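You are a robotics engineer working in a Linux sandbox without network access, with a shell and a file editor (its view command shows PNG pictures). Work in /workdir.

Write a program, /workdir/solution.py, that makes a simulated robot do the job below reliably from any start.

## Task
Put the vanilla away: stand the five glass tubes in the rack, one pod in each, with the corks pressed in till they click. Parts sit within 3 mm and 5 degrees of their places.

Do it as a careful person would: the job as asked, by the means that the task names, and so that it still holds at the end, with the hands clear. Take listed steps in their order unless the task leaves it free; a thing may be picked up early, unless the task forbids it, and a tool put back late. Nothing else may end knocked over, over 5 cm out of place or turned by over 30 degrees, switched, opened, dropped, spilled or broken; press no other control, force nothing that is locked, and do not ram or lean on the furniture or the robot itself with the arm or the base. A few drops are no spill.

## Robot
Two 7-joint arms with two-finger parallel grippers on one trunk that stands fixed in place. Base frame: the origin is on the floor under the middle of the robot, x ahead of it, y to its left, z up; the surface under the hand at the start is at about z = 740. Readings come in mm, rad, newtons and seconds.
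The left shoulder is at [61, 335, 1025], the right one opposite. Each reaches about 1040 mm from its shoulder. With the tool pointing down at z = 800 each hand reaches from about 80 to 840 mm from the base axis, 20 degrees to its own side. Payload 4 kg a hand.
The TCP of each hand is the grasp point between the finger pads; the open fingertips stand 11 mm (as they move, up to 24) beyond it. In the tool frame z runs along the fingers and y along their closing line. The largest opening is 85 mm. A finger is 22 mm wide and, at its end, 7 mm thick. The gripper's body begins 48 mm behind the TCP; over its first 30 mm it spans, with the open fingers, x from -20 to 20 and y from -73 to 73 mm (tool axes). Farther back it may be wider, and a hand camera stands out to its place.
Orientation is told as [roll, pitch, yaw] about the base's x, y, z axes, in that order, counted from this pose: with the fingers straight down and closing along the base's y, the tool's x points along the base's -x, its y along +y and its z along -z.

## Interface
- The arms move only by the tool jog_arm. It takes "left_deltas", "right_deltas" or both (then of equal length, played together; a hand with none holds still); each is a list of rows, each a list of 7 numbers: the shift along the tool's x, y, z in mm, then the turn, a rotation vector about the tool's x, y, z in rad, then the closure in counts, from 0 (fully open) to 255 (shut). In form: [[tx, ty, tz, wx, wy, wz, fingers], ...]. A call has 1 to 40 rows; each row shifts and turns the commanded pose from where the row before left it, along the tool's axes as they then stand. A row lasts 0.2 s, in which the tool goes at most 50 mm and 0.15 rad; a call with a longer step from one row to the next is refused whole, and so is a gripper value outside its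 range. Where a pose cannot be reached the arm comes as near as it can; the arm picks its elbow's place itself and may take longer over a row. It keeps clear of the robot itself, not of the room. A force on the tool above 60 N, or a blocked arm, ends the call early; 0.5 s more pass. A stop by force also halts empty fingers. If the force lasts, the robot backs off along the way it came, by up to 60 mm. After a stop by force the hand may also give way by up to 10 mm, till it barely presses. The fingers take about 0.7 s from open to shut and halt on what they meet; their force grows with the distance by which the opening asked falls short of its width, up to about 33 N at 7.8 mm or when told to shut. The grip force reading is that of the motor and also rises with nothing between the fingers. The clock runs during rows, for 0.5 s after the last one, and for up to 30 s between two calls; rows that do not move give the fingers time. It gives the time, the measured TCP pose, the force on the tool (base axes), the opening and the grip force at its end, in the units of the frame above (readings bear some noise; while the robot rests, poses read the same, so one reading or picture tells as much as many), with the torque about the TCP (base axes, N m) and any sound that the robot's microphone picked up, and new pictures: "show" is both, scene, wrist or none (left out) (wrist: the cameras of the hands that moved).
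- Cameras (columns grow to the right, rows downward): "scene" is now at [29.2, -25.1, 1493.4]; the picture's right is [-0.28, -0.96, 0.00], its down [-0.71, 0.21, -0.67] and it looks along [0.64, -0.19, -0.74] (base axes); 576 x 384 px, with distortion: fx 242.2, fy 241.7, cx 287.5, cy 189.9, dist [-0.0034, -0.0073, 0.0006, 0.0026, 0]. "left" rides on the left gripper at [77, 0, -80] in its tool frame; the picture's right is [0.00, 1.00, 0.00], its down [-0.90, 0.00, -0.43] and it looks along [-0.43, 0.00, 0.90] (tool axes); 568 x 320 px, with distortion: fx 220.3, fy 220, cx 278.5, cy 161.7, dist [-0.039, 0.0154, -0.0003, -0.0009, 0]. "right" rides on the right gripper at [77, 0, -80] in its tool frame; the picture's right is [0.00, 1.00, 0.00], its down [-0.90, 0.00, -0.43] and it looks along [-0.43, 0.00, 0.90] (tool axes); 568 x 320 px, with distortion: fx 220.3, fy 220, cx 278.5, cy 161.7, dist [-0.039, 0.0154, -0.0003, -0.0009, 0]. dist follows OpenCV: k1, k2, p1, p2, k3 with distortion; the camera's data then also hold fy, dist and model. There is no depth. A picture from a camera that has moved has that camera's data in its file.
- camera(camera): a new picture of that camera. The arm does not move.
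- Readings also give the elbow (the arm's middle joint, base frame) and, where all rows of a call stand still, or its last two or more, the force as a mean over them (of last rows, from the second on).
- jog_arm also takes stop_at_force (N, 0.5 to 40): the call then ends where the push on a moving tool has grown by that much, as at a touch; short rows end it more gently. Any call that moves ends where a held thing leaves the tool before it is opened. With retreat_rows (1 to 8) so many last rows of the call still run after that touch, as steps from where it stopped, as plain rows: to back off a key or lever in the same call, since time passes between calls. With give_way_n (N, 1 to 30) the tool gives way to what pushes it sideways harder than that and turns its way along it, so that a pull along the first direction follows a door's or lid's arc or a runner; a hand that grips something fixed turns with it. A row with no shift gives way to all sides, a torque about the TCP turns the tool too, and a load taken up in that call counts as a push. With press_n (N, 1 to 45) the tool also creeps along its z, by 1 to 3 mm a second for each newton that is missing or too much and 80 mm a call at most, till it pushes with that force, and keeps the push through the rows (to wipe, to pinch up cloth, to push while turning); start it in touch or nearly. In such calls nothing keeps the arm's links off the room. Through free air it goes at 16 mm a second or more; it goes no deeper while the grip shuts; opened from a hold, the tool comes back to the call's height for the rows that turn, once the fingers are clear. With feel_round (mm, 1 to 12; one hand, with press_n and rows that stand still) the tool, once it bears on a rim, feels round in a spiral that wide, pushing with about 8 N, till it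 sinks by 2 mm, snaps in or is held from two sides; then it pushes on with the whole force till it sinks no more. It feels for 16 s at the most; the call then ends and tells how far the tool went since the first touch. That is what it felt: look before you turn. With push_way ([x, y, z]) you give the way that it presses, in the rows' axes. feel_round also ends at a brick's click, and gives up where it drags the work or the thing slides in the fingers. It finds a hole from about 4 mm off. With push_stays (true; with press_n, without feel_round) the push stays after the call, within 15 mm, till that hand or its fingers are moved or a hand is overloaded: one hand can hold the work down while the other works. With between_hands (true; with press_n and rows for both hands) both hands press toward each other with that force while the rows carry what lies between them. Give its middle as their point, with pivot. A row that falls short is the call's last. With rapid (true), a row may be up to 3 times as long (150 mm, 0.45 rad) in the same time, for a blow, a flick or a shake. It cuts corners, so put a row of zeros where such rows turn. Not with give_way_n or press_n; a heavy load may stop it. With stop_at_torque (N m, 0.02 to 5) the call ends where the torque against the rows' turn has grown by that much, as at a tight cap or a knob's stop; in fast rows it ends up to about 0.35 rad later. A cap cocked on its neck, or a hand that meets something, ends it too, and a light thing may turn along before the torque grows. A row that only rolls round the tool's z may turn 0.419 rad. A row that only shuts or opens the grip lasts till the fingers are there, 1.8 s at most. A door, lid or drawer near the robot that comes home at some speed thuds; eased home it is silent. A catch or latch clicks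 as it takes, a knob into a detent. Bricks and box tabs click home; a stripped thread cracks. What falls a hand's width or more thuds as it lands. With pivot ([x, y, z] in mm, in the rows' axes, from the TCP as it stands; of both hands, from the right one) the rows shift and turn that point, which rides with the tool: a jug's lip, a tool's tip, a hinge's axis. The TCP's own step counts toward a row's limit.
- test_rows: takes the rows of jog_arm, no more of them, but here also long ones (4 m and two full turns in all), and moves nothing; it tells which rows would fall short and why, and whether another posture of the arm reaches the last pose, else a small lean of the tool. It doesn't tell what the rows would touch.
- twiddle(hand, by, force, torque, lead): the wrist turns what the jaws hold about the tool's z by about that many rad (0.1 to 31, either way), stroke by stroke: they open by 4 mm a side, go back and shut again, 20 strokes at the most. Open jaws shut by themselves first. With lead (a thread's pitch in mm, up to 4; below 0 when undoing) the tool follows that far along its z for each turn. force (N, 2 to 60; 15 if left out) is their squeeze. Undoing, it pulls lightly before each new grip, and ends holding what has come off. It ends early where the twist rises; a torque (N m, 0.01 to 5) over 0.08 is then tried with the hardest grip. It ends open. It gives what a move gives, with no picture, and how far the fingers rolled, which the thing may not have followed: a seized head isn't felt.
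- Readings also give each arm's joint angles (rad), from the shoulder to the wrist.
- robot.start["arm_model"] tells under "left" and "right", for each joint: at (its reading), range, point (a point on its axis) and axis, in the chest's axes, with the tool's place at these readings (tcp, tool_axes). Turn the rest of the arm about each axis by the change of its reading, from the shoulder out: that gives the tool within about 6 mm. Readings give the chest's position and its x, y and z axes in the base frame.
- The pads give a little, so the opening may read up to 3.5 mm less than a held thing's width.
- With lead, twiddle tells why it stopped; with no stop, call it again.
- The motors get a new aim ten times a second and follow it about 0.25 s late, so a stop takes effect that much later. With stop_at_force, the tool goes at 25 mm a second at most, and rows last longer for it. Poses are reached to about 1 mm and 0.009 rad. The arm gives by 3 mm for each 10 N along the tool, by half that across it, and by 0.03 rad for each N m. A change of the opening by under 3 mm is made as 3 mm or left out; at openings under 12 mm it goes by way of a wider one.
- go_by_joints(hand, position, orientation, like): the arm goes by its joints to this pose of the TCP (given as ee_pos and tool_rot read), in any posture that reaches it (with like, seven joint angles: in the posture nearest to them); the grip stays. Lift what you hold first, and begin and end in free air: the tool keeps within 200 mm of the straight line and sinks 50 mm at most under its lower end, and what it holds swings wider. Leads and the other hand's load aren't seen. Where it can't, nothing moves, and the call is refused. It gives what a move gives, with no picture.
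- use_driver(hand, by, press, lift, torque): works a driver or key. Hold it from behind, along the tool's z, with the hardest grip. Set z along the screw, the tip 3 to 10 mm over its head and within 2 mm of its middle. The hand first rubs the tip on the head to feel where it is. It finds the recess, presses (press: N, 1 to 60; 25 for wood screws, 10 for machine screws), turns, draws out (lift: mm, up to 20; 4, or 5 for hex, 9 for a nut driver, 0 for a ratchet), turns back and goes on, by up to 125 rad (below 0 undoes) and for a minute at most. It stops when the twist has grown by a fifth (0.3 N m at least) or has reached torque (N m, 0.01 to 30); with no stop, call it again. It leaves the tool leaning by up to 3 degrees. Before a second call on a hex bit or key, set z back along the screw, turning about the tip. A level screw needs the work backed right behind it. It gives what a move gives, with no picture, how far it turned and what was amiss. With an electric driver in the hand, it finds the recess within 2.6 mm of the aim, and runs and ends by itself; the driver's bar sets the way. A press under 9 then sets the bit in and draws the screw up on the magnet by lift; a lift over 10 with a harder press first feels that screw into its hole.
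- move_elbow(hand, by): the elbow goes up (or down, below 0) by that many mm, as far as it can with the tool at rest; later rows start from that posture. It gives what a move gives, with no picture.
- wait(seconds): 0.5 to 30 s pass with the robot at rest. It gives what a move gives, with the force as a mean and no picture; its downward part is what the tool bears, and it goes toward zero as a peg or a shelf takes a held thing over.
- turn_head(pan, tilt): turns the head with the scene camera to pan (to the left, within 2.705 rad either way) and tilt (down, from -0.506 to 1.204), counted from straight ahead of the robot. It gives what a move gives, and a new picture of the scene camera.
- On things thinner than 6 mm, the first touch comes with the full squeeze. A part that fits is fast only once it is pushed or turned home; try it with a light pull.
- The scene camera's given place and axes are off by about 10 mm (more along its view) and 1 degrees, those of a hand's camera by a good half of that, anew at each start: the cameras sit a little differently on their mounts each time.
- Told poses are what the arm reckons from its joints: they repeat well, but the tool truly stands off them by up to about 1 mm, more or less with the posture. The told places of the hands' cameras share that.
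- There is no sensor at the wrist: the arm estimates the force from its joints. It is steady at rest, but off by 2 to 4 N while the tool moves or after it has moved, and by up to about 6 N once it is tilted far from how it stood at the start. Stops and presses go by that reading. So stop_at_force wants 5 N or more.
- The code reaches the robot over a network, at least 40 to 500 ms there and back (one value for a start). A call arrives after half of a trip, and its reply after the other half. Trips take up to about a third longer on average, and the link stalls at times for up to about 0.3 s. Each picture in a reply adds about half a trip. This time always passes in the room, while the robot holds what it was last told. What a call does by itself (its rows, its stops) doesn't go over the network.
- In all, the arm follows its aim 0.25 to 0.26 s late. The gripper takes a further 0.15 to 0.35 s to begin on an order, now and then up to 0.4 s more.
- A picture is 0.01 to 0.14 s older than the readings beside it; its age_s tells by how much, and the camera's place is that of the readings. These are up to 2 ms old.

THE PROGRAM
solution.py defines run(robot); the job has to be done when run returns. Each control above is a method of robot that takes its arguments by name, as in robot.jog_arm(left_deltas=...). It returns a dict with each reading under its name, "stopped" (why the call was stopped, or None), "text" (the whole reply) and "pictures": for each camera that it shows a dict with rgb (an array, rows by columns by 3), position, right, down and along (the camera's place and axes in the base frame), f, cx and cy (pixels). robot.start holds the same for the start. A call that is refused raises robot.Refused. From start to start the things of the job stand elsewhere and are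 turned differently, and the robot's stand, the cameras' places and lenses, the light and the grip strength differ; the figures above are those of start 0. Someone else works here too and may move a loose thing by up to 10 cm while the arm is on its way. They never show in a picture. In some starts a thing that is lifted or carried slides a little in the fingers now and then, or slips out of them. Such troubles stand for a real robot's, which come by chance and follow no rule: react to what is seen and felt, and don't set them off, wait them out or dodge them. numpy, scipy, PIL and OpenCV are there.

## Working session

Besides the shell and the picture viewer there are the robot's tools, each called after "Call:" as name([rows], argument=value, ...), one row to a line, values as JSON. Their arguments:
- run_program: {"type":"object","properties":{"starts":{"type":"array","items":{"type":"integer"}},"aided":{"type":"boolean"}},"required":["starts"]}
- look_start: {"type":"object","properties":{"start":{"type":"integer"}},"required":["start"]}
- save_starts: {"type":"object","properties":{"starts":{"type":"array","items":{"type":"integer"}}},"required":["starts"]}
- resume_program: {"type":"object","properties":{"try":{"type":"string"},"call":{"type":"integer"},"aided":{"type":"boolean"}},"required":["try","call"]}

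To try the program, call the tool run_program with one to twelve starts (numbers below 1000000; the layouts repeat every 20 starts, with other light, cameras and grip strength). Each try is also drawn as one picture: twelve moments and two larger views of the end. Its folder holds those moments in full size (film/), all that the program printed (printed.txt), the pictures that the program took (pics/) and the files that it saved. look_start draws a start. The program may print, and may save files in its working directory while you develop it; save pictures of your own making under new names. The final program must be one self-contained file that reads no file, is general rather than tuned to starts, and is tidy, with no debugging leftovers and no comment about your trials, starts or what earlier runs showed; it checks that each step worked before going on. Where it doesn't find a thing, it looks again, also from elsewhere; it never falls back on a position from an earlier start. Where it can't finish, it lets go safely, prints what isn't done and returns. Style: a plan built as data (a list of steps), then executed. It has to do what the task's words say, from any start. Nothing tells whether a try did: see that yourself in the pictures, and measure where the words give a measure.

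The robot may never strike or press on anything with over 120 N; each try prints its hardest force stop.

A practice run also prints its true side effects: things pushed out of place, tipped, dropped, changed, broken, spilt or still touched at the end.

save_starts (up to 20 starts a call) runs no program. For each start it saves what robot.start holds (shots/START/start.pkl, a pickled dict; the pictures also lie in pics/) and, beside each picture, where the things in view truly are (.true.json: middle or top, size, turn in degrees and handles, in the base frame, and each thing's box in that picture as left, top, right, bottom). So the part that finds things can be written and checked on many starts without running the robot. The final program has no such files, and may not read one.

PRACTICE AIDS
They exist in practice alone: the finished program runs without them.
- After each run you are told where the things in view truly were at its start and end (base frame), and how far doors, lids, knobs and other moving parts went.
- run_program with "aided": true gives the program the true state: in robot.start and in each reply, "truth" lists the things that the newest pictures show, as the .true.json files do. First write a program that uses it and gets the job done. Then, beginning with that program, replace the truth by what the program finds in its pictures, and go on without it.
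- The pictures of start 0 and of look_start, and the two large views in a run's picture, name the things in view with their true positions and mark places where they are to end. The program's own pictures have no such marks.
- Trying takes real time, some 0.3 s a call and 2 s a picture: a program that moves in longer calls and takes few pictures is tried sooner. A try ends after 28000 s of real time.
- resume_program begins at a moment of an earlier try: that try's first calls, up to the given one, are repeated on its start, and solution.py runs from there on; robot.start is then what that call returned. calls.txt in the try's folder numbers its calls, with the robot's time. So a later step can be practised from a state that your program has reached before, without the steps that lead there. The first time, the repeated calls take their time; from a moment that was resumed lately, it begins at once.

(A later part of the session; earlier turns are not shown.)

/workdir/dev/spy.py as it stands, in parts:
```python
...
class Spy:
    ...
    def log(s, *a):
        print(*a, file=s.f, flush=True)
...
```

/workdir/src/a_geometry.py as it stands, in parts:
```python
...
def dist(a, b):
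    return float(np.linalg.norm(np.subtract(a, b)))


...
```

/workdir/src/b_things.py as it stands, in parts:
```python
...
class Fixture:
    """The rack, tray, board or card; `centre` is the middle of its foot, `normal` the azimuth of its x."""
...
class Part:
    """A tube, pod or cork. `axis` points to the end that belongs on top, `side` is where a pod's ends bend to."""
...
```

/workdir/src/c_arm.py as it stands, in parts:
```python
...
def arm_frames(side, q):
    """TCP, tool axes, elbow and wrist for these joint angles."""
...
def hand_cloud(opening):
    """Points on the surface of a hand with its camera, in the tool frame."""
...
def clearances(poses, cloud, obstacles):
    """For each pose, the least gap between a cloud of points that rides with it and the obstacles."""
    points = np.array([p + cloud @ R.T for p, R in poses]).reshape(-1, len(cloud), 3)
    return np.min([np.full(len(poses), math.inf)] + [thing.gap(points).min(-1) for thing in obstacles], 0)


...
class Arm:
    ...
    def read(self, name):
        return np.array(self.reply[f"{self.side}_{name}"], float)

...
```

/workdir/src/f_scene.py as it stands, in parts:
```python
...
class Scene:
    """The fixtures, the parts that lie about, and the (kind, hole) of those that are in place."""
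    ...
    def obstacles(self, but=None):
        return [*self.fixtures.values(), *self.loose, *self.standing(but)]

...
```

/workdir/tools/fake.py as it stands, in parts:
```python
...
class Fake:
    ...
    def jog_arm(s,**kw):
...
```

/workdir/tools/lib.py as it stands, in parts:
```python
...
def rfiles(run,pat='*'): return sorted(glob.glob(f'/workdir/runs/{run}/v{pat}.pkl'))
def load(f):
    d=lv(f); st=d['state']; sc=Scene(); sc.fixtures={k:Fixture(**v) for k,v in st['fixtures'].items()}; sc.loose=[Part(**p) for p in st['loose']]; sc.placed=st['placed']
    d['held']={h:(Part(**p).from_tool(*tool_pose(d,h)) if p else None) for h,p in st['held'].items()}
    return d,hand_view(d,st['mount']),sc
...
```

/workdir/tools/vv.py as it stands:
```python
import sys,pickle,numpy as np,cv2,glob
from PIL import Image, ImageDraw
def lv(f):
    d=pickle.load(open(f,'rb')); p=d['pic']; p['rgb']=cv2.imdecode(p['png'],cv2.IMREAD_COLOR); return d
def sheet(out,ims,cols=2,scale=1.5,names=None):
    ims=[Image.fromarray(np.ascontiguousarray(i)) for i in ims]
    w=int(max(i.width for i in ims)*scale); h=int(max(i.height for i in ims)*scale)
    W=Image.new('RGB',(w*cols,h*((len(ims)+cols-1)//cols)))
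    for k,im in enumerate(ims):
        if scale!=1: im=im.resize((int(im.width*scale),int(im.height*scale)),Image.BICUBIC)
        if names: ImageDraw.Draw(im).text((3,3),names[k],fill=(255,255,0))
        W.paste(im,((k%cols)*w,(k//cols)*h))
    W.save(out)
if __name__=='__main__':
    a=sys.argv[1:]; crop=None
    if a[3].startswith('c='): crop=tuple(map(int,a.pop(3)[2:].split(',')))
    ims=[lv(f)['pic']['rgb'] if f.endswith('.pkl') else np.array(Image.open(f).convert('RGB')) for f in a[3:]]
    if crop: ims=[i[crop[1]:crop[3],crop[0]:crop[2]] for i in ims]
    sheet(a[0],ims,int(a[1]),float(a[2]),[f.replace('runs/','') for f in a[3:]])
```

```bash
cd /workdir && echo ==57; grep -E "^  (9[0-9]|10[0-9]|11[0-4]|20[0-9]|21[0-9]) |TROUBLE" runs/012_start57/log.txt | grep -v PIC | cut -c1-150 | head -48; echo ==47;  grep -E "^  (15[0-9]|16[0-9]|17[0-9]|18[0-5]) " runs/012_start47/log.txt | grep -v PIC | cut -c1-150
```

```text
==57
  90 171.2 jog l insert 10 [541.9, -138.9, 927.8] w 23.6 F [-0.7, -3.2, 1.2] [0.56, 1.08, -0.32, 2.09, 0.03, -1.58, 0.28] stopped in row 4 (left hand)
  91 192.2 jog l insert 2 [539.4, -137.6, 862.4] w 23.6 F [-4.3, -9.0, 10.1] [0.57, 1.26, -0.28, 2.02, 0.1, -1.69, 0.26]  
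  92 193.8 jog l insert 1 [539.3, -137.7, 862.4] w 31.3 F [1.3, -4.6, 1.8] [0.57, 1.26, -0.28, 2.02, 0.1, -1.69, 0.26]  
  93 194.8 jog l insert 2 [503.8, -94.0, 865.1] w 31.3 F [0.4, -4.9, 1.6] [0.55, 1.27, -0.25, 2.2, 0.14, -1.86, 0.27]  
  94 195.6 jog r witness 1 [519.6, -290.6, 971.8] w 10.0 F [-0.8, -1.5, 0.3] [-1.12, 1.3, -1.92, 1.99, 1.2, 1.06, 1.54]  
  95 196.3 jog r witness 1 [519.6, -290.6, 971.8] w 10.0 F [-0.8, -1.5, 0.3] [-1.12, 1.3, -1.92, 1.99, 1.2, 1.06, 1.54]  
  97 200.7 jog l take 15 [601.9, 248.2, 891.8] w 35.2 F [-0.2, 0.6, -0.2] [-0.06, 0.74, -0.39, 1.35, 0.31, 1.12, -0.28]  
  98 201.5 jog l take 1 [602.5, 248.1, 881.8] w 35.2 F [-1.0, -0.2, 0.2] [-0.06, 0.75, -0.39, 1.36, 0.31, 1.09, -0.28]  
  99 202.3 jog l take 1 [602.3, 248.2, 881.4] w 35.2 F [-1.2, -0.1, 0.1] [-0.06, 0.74, -0.39, 1.36, 0.31, 1.09, -0.28]  
  101 204.1 jog l take 4 [635.2, 381.6, 852.0] w 35.2 F [-0.8, 0.9, 0.2] [-0.28, 0.84, -0.39, 1.27, 0.34, 1.08, -0.05]  
  102 204.9 jog l take 1 [635.0, 381.4, 852.3] w 35.2 F [-0.4, 1.1, -0.3] [-0.28, 0.84, -0.38, 1.28, 0.34, 1.08, -0.05]  
  104 206.9 jog l closeon 4 [635.4, 382.4, 809.9] w 35.2 F [-1.7, -0.3, -0.3] [-0.27, 0.89, -0.36, 1.32, 0.36, 0.99, -0.07]  
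TROUBLE Setback the left arm does not reach its pose
  105 208.2 jog r witness 3 [481.1, -230.5, 971.2] w 10.0 F [0.4, -2.0, -1.8] [-1.12, 0.83, -1.71, 2.25, 1.35, 0.61, 0.89]  
  106 209.0 jog r witness 1 [481.5, -230.2, 971.6] w 10.0 F [0.4, -2.0, -1.6] [-1.13, 0.84, -1.71, 2.25, 1.35, 0.61, 0.89]  
  108 210.7 jog l take 4 [612.5, 518.6, 886.0] w 35.2 F [-0.6, -1.5, -0.5] [-0.6, 0.74, -0.45, 1.38, 0.33, 0.95, 0.2]  
  109 211.4 jog l take 1 [612.5, 519.4, 885.7] w 35.2 F [-0.1, -1.3, 0.7] [-0.6, 0.75, -0.45, 1.38, 0.33, 0.95, 0.2]  
  111 214.0 jog l take 4 [633.7, 382.5, 853.0] w 35.2 F [-0.6, 0.7, -1.5] [-0.32, 0.76, -0.39, 1.46, 0.35, 0.85, -0.06]  
  112 215.5 jog l take 1 [633.2, 381.4, 852.8] w 35.2 F [-0.7, 0.6, -1.6] [-0.32, 0.76, -0.39, 1.46, 0.35, 0.85, -0.06]  
  114 217.5 jog l closeon 4 [633.6, 382.4, 811.1] w 35.2 F [0.3, -1.5, -1.2] [-0.3, 0.82, -0.35, 1.5, 0.37, 0.75, -0.09]  
TROUBLE Setback the left arm does not reach its pose
TROUBLE Setback the left arm does not reach its pose
TROUBLE Setback the left arm does not reach its pose
  200 351.8 jog l insert 10 [534.0, -92.1, 927.4] w 23.6 F [0.2, -4.5, 1.9] [0.7, 1.07, -0.2, 2.19, -0.2, -1.74, 0.16] stopped in row 4 (left hand): t
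  201 372.7 jog l insert 2 [530.9, -92.2, 862.1] w 23.6 F [3.9, -10.6, 9.3] [0.71, 1.26, -0.15, 2.12, -0.13, -1.86, 0.1]  
  202 374.3 jog l insert 1 [530.9, -92.2, 862.1] w 31.6 F [-0.1, -3.4, 2.3] [0.71, 1.26, -0.15, 2.12, -0.13, -1.86, 0.1]  
  203 375.3 jog l insert 2 [484.7, -55.6, 865.2] w 31.6 F [0.3, -3.9, 0.5] [0.72, 1.29, -0.16, 2.3, -0.16, -2.05, 0.09]  
  204 376.1 jog r witness 1 [474.8, -227.8, 972.1] w 10.4 F [-0.2, -0.7, -0.4] [-1.06, 0.98, -1.84, 2.28, 1.47, 0.85, 0.72]  
  205 376.9 jog r witness 1 [474.9, -227.8, 972.0] w 10.4 F [-0.3, -0.8, -0.4] [-1.06, 0.98, -1.84, 2.28, 1.47, 0.85, 0.72]  
  207 381.5 jog l take 15 [578.1, 82.0, 885.6] w 35.5 F [-1.1, -0.2, -0.7] [0.36, 0.79, -0.17, 1.22, 0.14, 1.18, -0.46]  
  208 382.3 jog l take 1 [577.7, 81.8, 877.1] w 35.5 F [-0.2, -1.8, 0.0] [0.37, 0.79, -0.17, 1.23, 0.14, 1.15, -0.46]  
  209 383.1 jog l take 1 [577.7, 81.7, 877.4] w 35.5 F [-0.2, -1.8, 0.0] [0.37, 0.79, -0.17, 1.23, 0.14, 1.15, -0.46]  
  211 385.7 jog l take 4 [608.3, 214.1, 848.1] w 35.5 F [1.7, -0.3, -0.2] [0.13, 0.8, -0.16, 1.33, 0.15, 1.05, -0.24]  
  212 387.2 jog l take 1 [608.5, 215.3, 848.0] w 35.5 F [1.6, -0.1, -0.4] [0.13, 0.8, -0.16, 1.33, 0.15, 1.05, -0.24]  
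  214 389.3 jog l closeon 4 [607.9, 215.4, 805.9] w 35.5 F [0.9, -1.4, -1.3] [0.13, 0.85, -0.15, 1.37, 0.16, 0.95, -0.24]  
  215 390.2 jog l closeon 2 [611.9, 209.7, 809.1] w 35.5 F [0.1, -0.3, -1.5] [0.13, 0.85, -0.16, 1.37, 0.15, 0.94, -0.23]  
  216 391.9 jog l closeon 4 [610.8, 209.8, 781.3] w 35.5 F [-0.8, -1.3, -1.0] [0.13, 0.89, -0.15, 1.39, 0.16, 0.87, -0.23]  
  217 392.9 jog l closeon 2 [607.3, 215.9, 779.2] w 35.5 F [0.7, -1.0, -0.2] [0.13, 0.89, -0.14, 1.39, 0.16, 0.89, -0.24]  
  218 393.9 jog l closeon 2 [608.4, 214.8, 828.8] w 35.5 F [0.6, -0.8, -1.6] [0.13, 0.82, -0.15, 1.35, 0.15, 1.0, -0.23]  
TROUBLE Setback the left arm does not reach its pose
  219 394.9 jog r witness 2 [473.9, -179.6, 972.0] w 10.4 F [-0.3, -0.3, -0.3] [-0.9, 0.89, -1.78, 2.27, 1.53, 0.83, 0.53]  
TROUBLE Setback the left arm does not reach its pose
TROUBLE Setback the left arm does not reach its pose
TROUBLE Setback the left arm does not reach its pose
TROUBLE Setback the cork had to be set down to be taken anew
TROUBLE Lost the cork is not where it was seen
==47
  150 256.3 jog l lineup 1 [538.4, 57.7, 950.6] w 23.6 F [-0.1, -1.4, 0.7] [-0.6, 1.23, -0.86, 2.23, 1.02, -0.87, 0.49]  
  152 257.7 jog l lineup 2 [537.5, 57.8, 950.4] w 23.6 F [-0.7, -1.1, 1.1] [-0.6, 1.24, -0.86, 2.22, 1.03, -0.86, 0.48]  
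  153 258.6 jog l lineup 2 [537.2, 57.0, 954.7] w 23.6 F [-0.9, -0.8, 0.3] [-0.61, 1.26, -0.87, 2.22, 1.07, -0.87, 0.48]  
  154 260.7 jog l insert 10 [536.6, 57.6, 928.6] w 23.6 F [-0.3, -0.3, 2.1] [-0.6, 1.32, -0.83, 2.2, 1.1, -0.89, 0.51] stopped in row 4 (left hand): t
  155 281.7 jog l insert 2 [536.7, 58.2, 862.0] w 23.2 F [-2.7, 0.0, 7.8] [-0.58, 1.49, -0.75, 2.13, 1.17, -0.93, 0.59]  
  156 283.3 jog l insert 1 [536.7, 58.2, 862.0] w 30.7 F [-0.3, 0.9, 1.2] [-0.58, 1.49, -0.75, 2.13, 1.17, -0.93, 0.59]  
  157 284.2 jog l insert 2 [510.9, 108.6, 867.8] w 30.7 F [-1.4, -1.6, 2.0] [-0.72, 1.46, -0.7, 2.19, 1.34, -0.91, 0.51]  
  158 285.0 jog r witness 1 [469.2, -79.9, 972.3] w 9.3 F [1.2, 0.8, -2.1] [-0.52, 0.63, -1.49, 2.21, 1.59, 0.69, 0.19]  
  159 285.8 jog r witness 1 [469.3, -79.9, 972.4] w 9.3 F [1.3, 0.6, -2.1] [-0.52, 0.63, -1.49, 2.21, 1.59, 0.69, 0.19]  
  161 290.3 jog l take 18 [572.4, 338.5, 879.1] w 34.7 F [0.2, 2.6, 0.7] [-0.32, 0.7, -0.52, 1.51, 0.38, 1.03, -0.2]  
  162 291.1 jog l take 1 [572.3, 338.8, 878.7] w 34.7 F [0.3, 1.8, 0.3] [-0.32, 0.7, -0.52, 1.51, 0.38, 1.03, -0.2]  
  164 292.9 jog l take 4 [604.4, 473.5, 845.8] w 34.7 F [0.0, -1.3, 0.1] [-0.51, 0.84, -0.48, 1.33, 0.4, 1.06, 0.06]  
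  165 293.7 jog l take 1 [604.1, 473.5, 846.0] w 34.7 F [0.2, -1.1, 1.1] [-0.52, 0.84, -0.49, 1.34, 0.42, 1.06, 0.04]  
  167 295.8 jog l closeon 4 [604.3, 472.3, 805.2] w 34.7 F [0.0, 1.4, -1.1] [-0.5, 0.9, -0.46, 1.37, 0.44, 0.97, 0.02]  
  168 300.8 jog l witness 21 [523.9, 234.2, 968.0] w 9.9 F [0.4, -0.6, -0.1] [-1.07, 0.86, -1.52, 2.04, 0.86, 0.54, 1.69]  
  169 301.5 jog l witness 1 [524.2, 234.4, 967.9] w 9.9 F [0.4, -0.6, 0.0] [-1.07, 0.86, -1.52, 2.03, 0.86, 0.55, 1.69]  
  171 306.4 jog l take 19 [579.7, 610.0, 878.5] w 34.7 F [-0.2, -1.0, 0.3] [-0.84, 0.81, -0.58, 1.34, 0.41, 0.99, 0.31]  
  172 307.2 jog l take 1 [579.5, 610.0, 878.6] w 34.7 F [-0.2, -1.1, 0.5] [-0.84, 0.81, -0.58, 1.34, 0.42, 0.99, 0.32]  
  174 309.0 jog l take 4 [602.4, 471.7, 845.8] w 34.7 F [1.0, 0.1, 0.5] [-0.59, 0.78, -0.54, 1.52, 0.46, 0.84, 0.01]  
  175 309.8 jog l take 1 [602.3, 471.1, 846.4] w 34.7 F [0.7, -0.3, 0.1] [-0.59, 0.78, -0.54, 1.52, 0.46, 0.83, 0.01]  
  177 311.9 jog l closeon 4 [602.6, 472.6, 806.1] w 34.7 F [0.5, 0.0, 0.9] [-0.57, 0.83, -0.5, 1.55, 0.48, 0.74, -0.01]  
  178 317.6 jog l witness 24 [600.3, 233.0, 967.7] w 9.9 F [-0.4, 0.0, -0.6] [-0.79, 1.33, -1.76, 1.44, 0.88, 1.26, 2.33]  
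  179 325.6 go_ l witness 0 [596.1, 231.7, 972.0] w 9.9 F [-1.9, -1.7, -0.5] [-0.41, 0.65, -0.36, 1.48, 2.59, -1.08, 0.23]  
  180 326.3 jog l witness 1 [596.0, 231.7, 971.9] w 9.9 F [-1.9, -1.8, -0.5] [-0.41, 0.65, -0.36, 1.48, 2.59, -1.08, 0.23]  
  182 332.4 jog l take 25 [590.2, 335.5, 879.3] w 34.7 F [0.0, -1.1, 0.5] [-0.21, 0.87, -0.43, 1.16, 0.32, 1.39, -0.14]  
  183 333.1 jog l take 1 [590.2, 335.8, 878.9] w 34.7 F [0.1, -1.0, 0.7] [-0.21, 0.87, -0.43, 1.16, 0.32, 1.39, -0.14]  
  185 335.0 jog l take 4 [597.7, 473.6, 848.0] w 34.7 F [0.1, 0.6, -0.3] [-0.41, 0.95, -0.41, 1.08, 0.37, 1.38, 0.08]  
```

```bash
cd /workdir && mkdir -p dev && cat > dev/jam.py <<'EOF'
import numpy as np
from scipy.spatial.transform import Rotation
np.set_printoptions(suppress=True,precision=2)
MODE = "@@"
def run(robot):
    s=robot.start; R=Rotation.from_euler('xyz',s['left_tool_rot']).as_matrix()@np.diag([-1.,1,-1]); down=R.T@[0,0,-1.]
    def show(tag,r):
        print(tag,r['time_s'],r['left_ee_pos'],np.degrees(r['left_tool_rot']),r['left_wrist_force'],r['left_ft_torque'],r['left_width'],(r.get('stopped') or '')[:150]); return r
    def rows(v,n): return [[*(R.T@np.array(v,float)).tolist(),0,0,0,255]]*n
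    show('start',s)
    if MODE=='press':
        for i in range(3): show('press',robot.jog_arm(left_deltas=rows([0,0,0],10),press_n=9,push_way=down.tolist()))
    if MODE=='give':
        for i in range(3): show('give',robot.jog_arm(left_deltas=rows([0,0,-1.5],6),give_way_n=2,stop_at_force=15))
    if MODE=='small':
        r=show('round',robot.jog_arm(left_deltas=rows([0,0,0],2),press_n=9,feel_round=1.5,push_way=down.tolist())); print(r['text'][-900:])
    show('still',robot.jog_arm(left_deltas=rows([0,0,0],2)))
    show('up',robot.jog_arm(left_deltas=rows([0,0,1],2)))
EOF
sed 's/@@/press/' dev/jam.py > solution.py
```

```text
(no output)
```

Call:
resume_program(try="012_start57", call=90, aided=true)

```text
start 57: the program ran to its end; ended at 181 s after 5 calls; force stops 0; side effects: vanilla tube is still touched; picture: runs/013_start57/film.png
truly, at the start (base frame, mm): tube rack middle [547.0, -53.0, 784.0], turned -87.0 degrees; glass tube middle [602.0, 379.0, 766.0], turned -95.0 degrees; whole vanilla pod middle [598.0, -250.0, 764.0], turned -90.0 degrees; glass tube middle [597.0, 323.0, 766.0], turned -95.0 degrees; whole vanilla pod middle [598.0, -298.0, 764.0], turned -90.0 degrees; glass tube middle [592.0, 267.0, 766.0], turned -95.0 degrees; whole vanilla pod middle [598.0, -346.0, 764.0], turned -90.0 degrees; glass tube middle [587.0, 211.0, 766.0], turned -95.0 degrees; whole vanilla pod middle [598.0, -394.0, 764.0], turned -90.0 degrees; glass tube middle [581.0, 156.0, 766.0], turned -95.0 degrees; whole vanilla pod middle [598.0, -442.0, 764.0], turned -90.0 degrees; cork stopper middle [498.0, -391.0, 763.0], turned -134.0 degrees; cork stopper middle [438.0, -117.0, 753.0], turned 77.0 degrees; cork stopper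 middle [738.0, -415.0, 753.0], turned -89.0 degrees; cork stopper middle [474.0, -498.0, 753.0], turned -135.0 degrees; cork stopper middle [366.0, -436.0, 753.0], turned -153.0 degrees
truly, at the end (base frame, mm): tube rack middle [547.0, -53.0, 784.0], turned -87.0 degrees; glass tube middle [602.0, 379.0, 766.0], turned -95.0 degrees; whole vanilla pod middle [598.0, -250.0, 764.0], turned -90.0 degrees; glass tube middle [552.0, -149.0, 838.0], turned -139.0 degrees; whole vanilla pod middle [598.0, -298.0, 764.0], turned -90.0 degrees; glass tube middle [592.0, 267.0, 766.0], turned -95.0 degrees; whole vanilla pod middle [598.0, -346.0, 764.0], turned -90.0 degrees; glass tube middle [587.0, 211.0, 766.0], turned -95.0 degrees; whole vanilla pod middle [598.0, -394.0, 764.0], turned -90.0 degrees; glass tube middle [581.0, 156.0, 766.0], turned -95.0 degrees; whole vanilla pod middle [598.0, -442.0, 764.0], turned -90.0 degrees; cork stopper middle [498.0, -391.0, 763.0], turned -134.0 degrees; cork stopper middle [438.0, -117.0, 753.0], turned 77.0 degrees; cork stopper middle [738.0, -415.0, 753.0], turned -89.0 degrees; cork stopper middle [474.0, -498.0, 753.0], turned -135.0 degrees; cork stopper middle [366.0, -436.0, 753.0], turned -153.0 degrees
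start 171.2 [541.8, -139.0, 927.8] [-155.5    89.38  -17.93] [-0.7, -3.2, 1.2] [0.33, 0.11, 0.49] 23.6 stopped in row 4 (left hand): the force on the tool changed by as much as was asked; the commanded pose now lies on the row's line, as far along as th
press 173.8 [541.6, -139.1, 907.6] [-154.18   89.38  -16.73] [-0.8, -3.8, 0.4] [0.26, 0.12, 0.6] 23.6 
press 176.4 [541.2, -139.2, 881.8] [-153.21   89.5   -15.7 ] [0.5, -6.0, 1.2] [0.32, 0.22, 0.68] 23.6 
press 178.9 [541.5, -139.0, 863.0] [-153.78   89.44  -16.21] [0.8, -3.4, 4.8] [0.38, 0.23, 0.4] 23.6 
still 179.9 [541.6, -139.1, 863.0] [-155.21   89.38  -17.59] [0.9, -3.5, 4.8] [0.38, 0.21, 0.42] 23.6 
up 180.9 [541.6, -139.1, 863.1] [-155.5    89.38  -17.93] [1.7, -4.3, 2.5] [0.32, 0.14, 0.43] 23.6
```

```bash
cd /workdir && sed -n 68,73p runs/011_start39/calls.txt | cut -c1-400; cat > solution.py <<'EOF'
import numpy as np
from scipy.spatial.transform import Rotation
def run(robot):
    def show(tag,r):
        print(tag,r['time_s'],r['left_ee_pos'],np.round(np.degrees(r['left_tool_rot']),1),r.get('stopped'),'|',' '.join(l for l in r['text'].split('\n') if not l.startswith(('left_','right_','chest','head','time')))[:400]); return r
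    print(robot.start['left_ee_pos'])
    show('out',robot.jog_arm(left_deltas=[[-40,0,0,0,0,0,0]]*8))
    show('still',robot.jog_arm(left_deltas=[[0,0,0,0,0,0,0]]*2))
    show('back',robot.jog_arm(left_deltas=[[40,0,0,0,0,0,0]]*8))
    show('out',robot.jog_arm(left_deltas=[[-40,0,0,0,0,0,0]]*12))
    show('back',robot.jog_arm(left_deltas=[[40,0,0,0,0,0,0]]*6))
EOF
```

```text
68 117.5 s camera
69 120.5 s jog_arm
70 156.4 s jog_arm
71 158.1 s jog_arm
72 162.6 s jog_arm
73 163.6 s jog_arm
```

Call:
resume_program(try="012_start57", call=1, aided=true)

```text
start 57: the program ran to its end; ended at 15 s after 5 calls; force stops 0; side effects: none; picture: runs/014_start57/film.png
truly, at the start (base frame, mm): tube rack middle [547.0, -53.0, 784.0], turned -87.0 degrees; glass tube middle [602.0, 379.0, 766.0], turned -95.0 degrees; whole vanilla pod middle [598.0, -250.0, 764.0], turned -90.0 degrees; glass tube middle [597.0, 323.0, 766.0], turned -95.0 degrees; whole vanilla pod middle [598.0, -298.0, 764.0], turned -90.0 degrees; glass tube middle [592.0, 267.0, 766.0], turned -95.0 degrees; whole vanilla pod middle [598.0, -346.0, 764.0], turned -90.0 degrees; glass tube middle [587.0, 211.0, 766.0], turned -95.0 degrees; whole vanilla pod middle [598.0, -394.0, 764.0], turned -90.0 degrees; glass tube middle [581.0, 156.0, 766.0], turned -95.0 degrees; whole vanilla pod middle [598.0, -442.0, 764.0], turned -90.0 degrees; cork stopper middle [498.0, -391.0, 763.0], turned -134.0 degrees; cork stopper middle [438.0, -117.0, 753.0], turned 77.0 degrees; cork stopper middle [738.0, -415.0, 753.0], turned -89.0 degrees; cork stopper middle [474.0, -498.0, 753.0], turned -135.0 degrees; cork stopper middle [366.0, -436.0, 753.0], turned -153.0 degrees
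truly, at the end (base frame, mm): tube rack middle [547.0, -53.0, 784.0], turned -87.0 degrees; glass tube middle [602.0, 379.0, 766.0], turned -95.0 degrees; whole vanilla pod middle [598.0, -250.0, 764.0], turned -90.0 degrees; glass tube middle [597.0, 323.0, 766.0], turned -95.0 degrees; whole vanilla pod middle [598.0, -298.0, 764.0], turned -90.0 degrees; glass tube middle [592.0, 267.0, 766.0], turned -95.0 degrees; whole vanilla pod middle [598.0, -346.0, 764.0], turned -90.0 degrees; glass tube middle [587.0, 211.0, 766.0], turned -95.0 degrees; whole vanilla pod middle [598.0, -394.0, 764.0], turned -90.0 degrees; glass tube middle [581.0, 156.0, 766.0], turned -95.0 degrees; whole vanilla pod middle [598.0, -442.0, 764.0], turned -90.0 degrees; cork stopper middle [498.0, -391.0, 763.0], turned -134.0 degrees; cork stopper middle [438.0, -117.0, 753.0], turned 77.0 degrees; cork stopper middle [738.0, -415.0, 753.0], turned -89.0 degrees; cork stopper middle [474.0, -498.0, 753.0], turned -135.0 degrees; cork stopper middle [366.0, -436.0, 753.0], turned -153.0 degrees
[414.5, 329.6, 1011.5]
out 7.3 [302.6, 330.1, 959.2] [ -0.2  25.2 179.8] None | left hand out of reach, approached as far as the arm can: row 4 (row 4: joint 4 at its end (1 is at the shoulder); short by 37.0 mm and 0.0 rad) left joints allow a turn about the tool's z of: [3.142, -5.061]
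still 8.3 [302.6, 330.1, 959.3] [ -0.2  25.2 179.8] None | left joints allow a turn about the tool's z of: [3.142, -5.061]
back 10.5 [593.5, 329.7, 1094.6] [ -0.2  24.9 179.8] None | left joints allow a turn about the tool's z of: [3.84, -3.142]
out 13.1 [301.3, 329.8, 958.9] [ -0.2  25.2 179.9] None | left hand out of reach, approached as far as the arm can: row 9 (row 9: joint 4 at its end (1 is at the shoulder); short by 39.0 mm and 0.0 rad) left joints allow a turn about the tool's z of: [3.142, -5.061]
back 14.8 [519.2, 329.7, 1059.6] [-1.000e-01  2.470e+01  1.799e+02] None | left joints allow a turn about the tool's z of: [4.014, -2.967]
```

```bash
cd /workdir && cat > /tmp/v14.py <<'EOF'
exec(open('/workdir/tools/lib.py').read())
import re
out=[]
for run in sorted(glob.glob('/workdir/runs/01[12]_*')):
    last={}; F=rfiles(os.path.basename(run)); N=[int(f.split('/')[-1][1:5]) for f in F]
    for l in open(run+'/log.txt'):
        m=re.match(r'\s+(\d+) ([\d.]+) (\w+) (\w) (\w*) \d+ (\[.*?\]) w ([\d.]+) F \[.*?\] (\[.*?\])',l)
        if not m: continue
        side={'l':'left','r':'right'}[m[4]]; q=np.array(eval(m[8])); p=np.array(eval(m[6]))
        if m[3]=='go_':
            n=int(m[1]); i=min(np.searchsorted(N,n),len(N)-1); st=pickle.load(open(F[i],'rb'))['state']
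            sc=Scene(); sc.fixtures={k:Fixture(**v) for k,v in st['fixtures'].items()}; sc.loose=[Part(**x) for x in st['loose']]; sc.placed=st['placed']
            q0,p0,t0=last[side]; P=[arm_frames(side,q0+(q-q0)*t)[:2] for t in np.linspace(0,1,21)]
            c=clearances(P,hand_cloud(round(float(m[7]))),sc.obstacles())
            out.append((c.min(),c[0],c[-1],max(dist(a,p) for a,_ in P),min(a[2] for a,_ in P)-p[2],dist(p0,p),np.abs(q-q0).max(),float(m[2])-t0,run[-7:],n,m[5]))
        last[side]=(q,p,float(m[2]))
out.sort(); print(len(out))
for o in out[:16]: print('min %.0f ends %.0f %.0f wander %.0f dip %.0f from %.0f dq %.1f dt %.1f'%o[:8],*o[8:])
print(np.percentile([o[3] for o in out],[50,90,100]), sum(o[5]>12 for o in out))
EOF
python /tmp/v14.py
```

```text
237
min -2 ends 112 125 wander 255 dip -38 from 6 dq 2.3 dt 8.0 start47 179 witness
min -1 ends 62 69 wander 258 dip -30 from 1 dq 2.5 dt 8.9 start36 499 witness
min 2 ends 64 72 wander 259 dip -25 from 1 dq 2.5 dt 8.7 start36 483 witness
min 3 ends 48 37 wander 46 dip -40 from 1 dq 1.4 dt 4.4 start36 416 take
min 6 ends 53 47 wander 54 dip -54 from 2 dq 1.4 dt 4.4 start31 521 lineup
min 12 ends 52 38 wander 38 dip -34 from 1 dq 1.3 dt 4.5 start43 535 setdown
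min 19 ends 28 42 wander 70 dip -41 from 2 dq 1.3 dt 5.2 start36 465 witness
min 21 ends 31 41 wander 66 dip -40 from 2 dq 1.3 dt 4.6 start35 152 witness
min 24 ends 55 47 wander 50 dip -33 from 1 dq 1.1 dt 3.9 start36 420 take
min 25 ends 32 43 wander 81 dip -36 from 1 dq 1.4 dt 5.0 start59 153 witness
min 27 ends 35 65 wander 115 dip -30 from 115 dq 2.1 dt 7.2 start43 395 take
min 28 ends 48 42 wander 77 dip -35 from 1 dq 2.3 dt 7.7 start43 399 take
min 30 ends 51 42 wander 21 dip -16 from 3 dq 0.8 dt 2.8 start35 456 take
min 31 ends 51 45 wander 19 dip -15 from 1 dq 0.7 dt 2.7 start39 578 take
min 33 ends 54 49 wander 20 dip -19 from 2 dq 0.8 dt 2.8 start57 512 take
min 33 ends 62 52 wander 42 dip -30 from 1 dq 1.0 dt 4.1 start37 427 setdown
[ 56.1  243.56 696.7 ] 6
```

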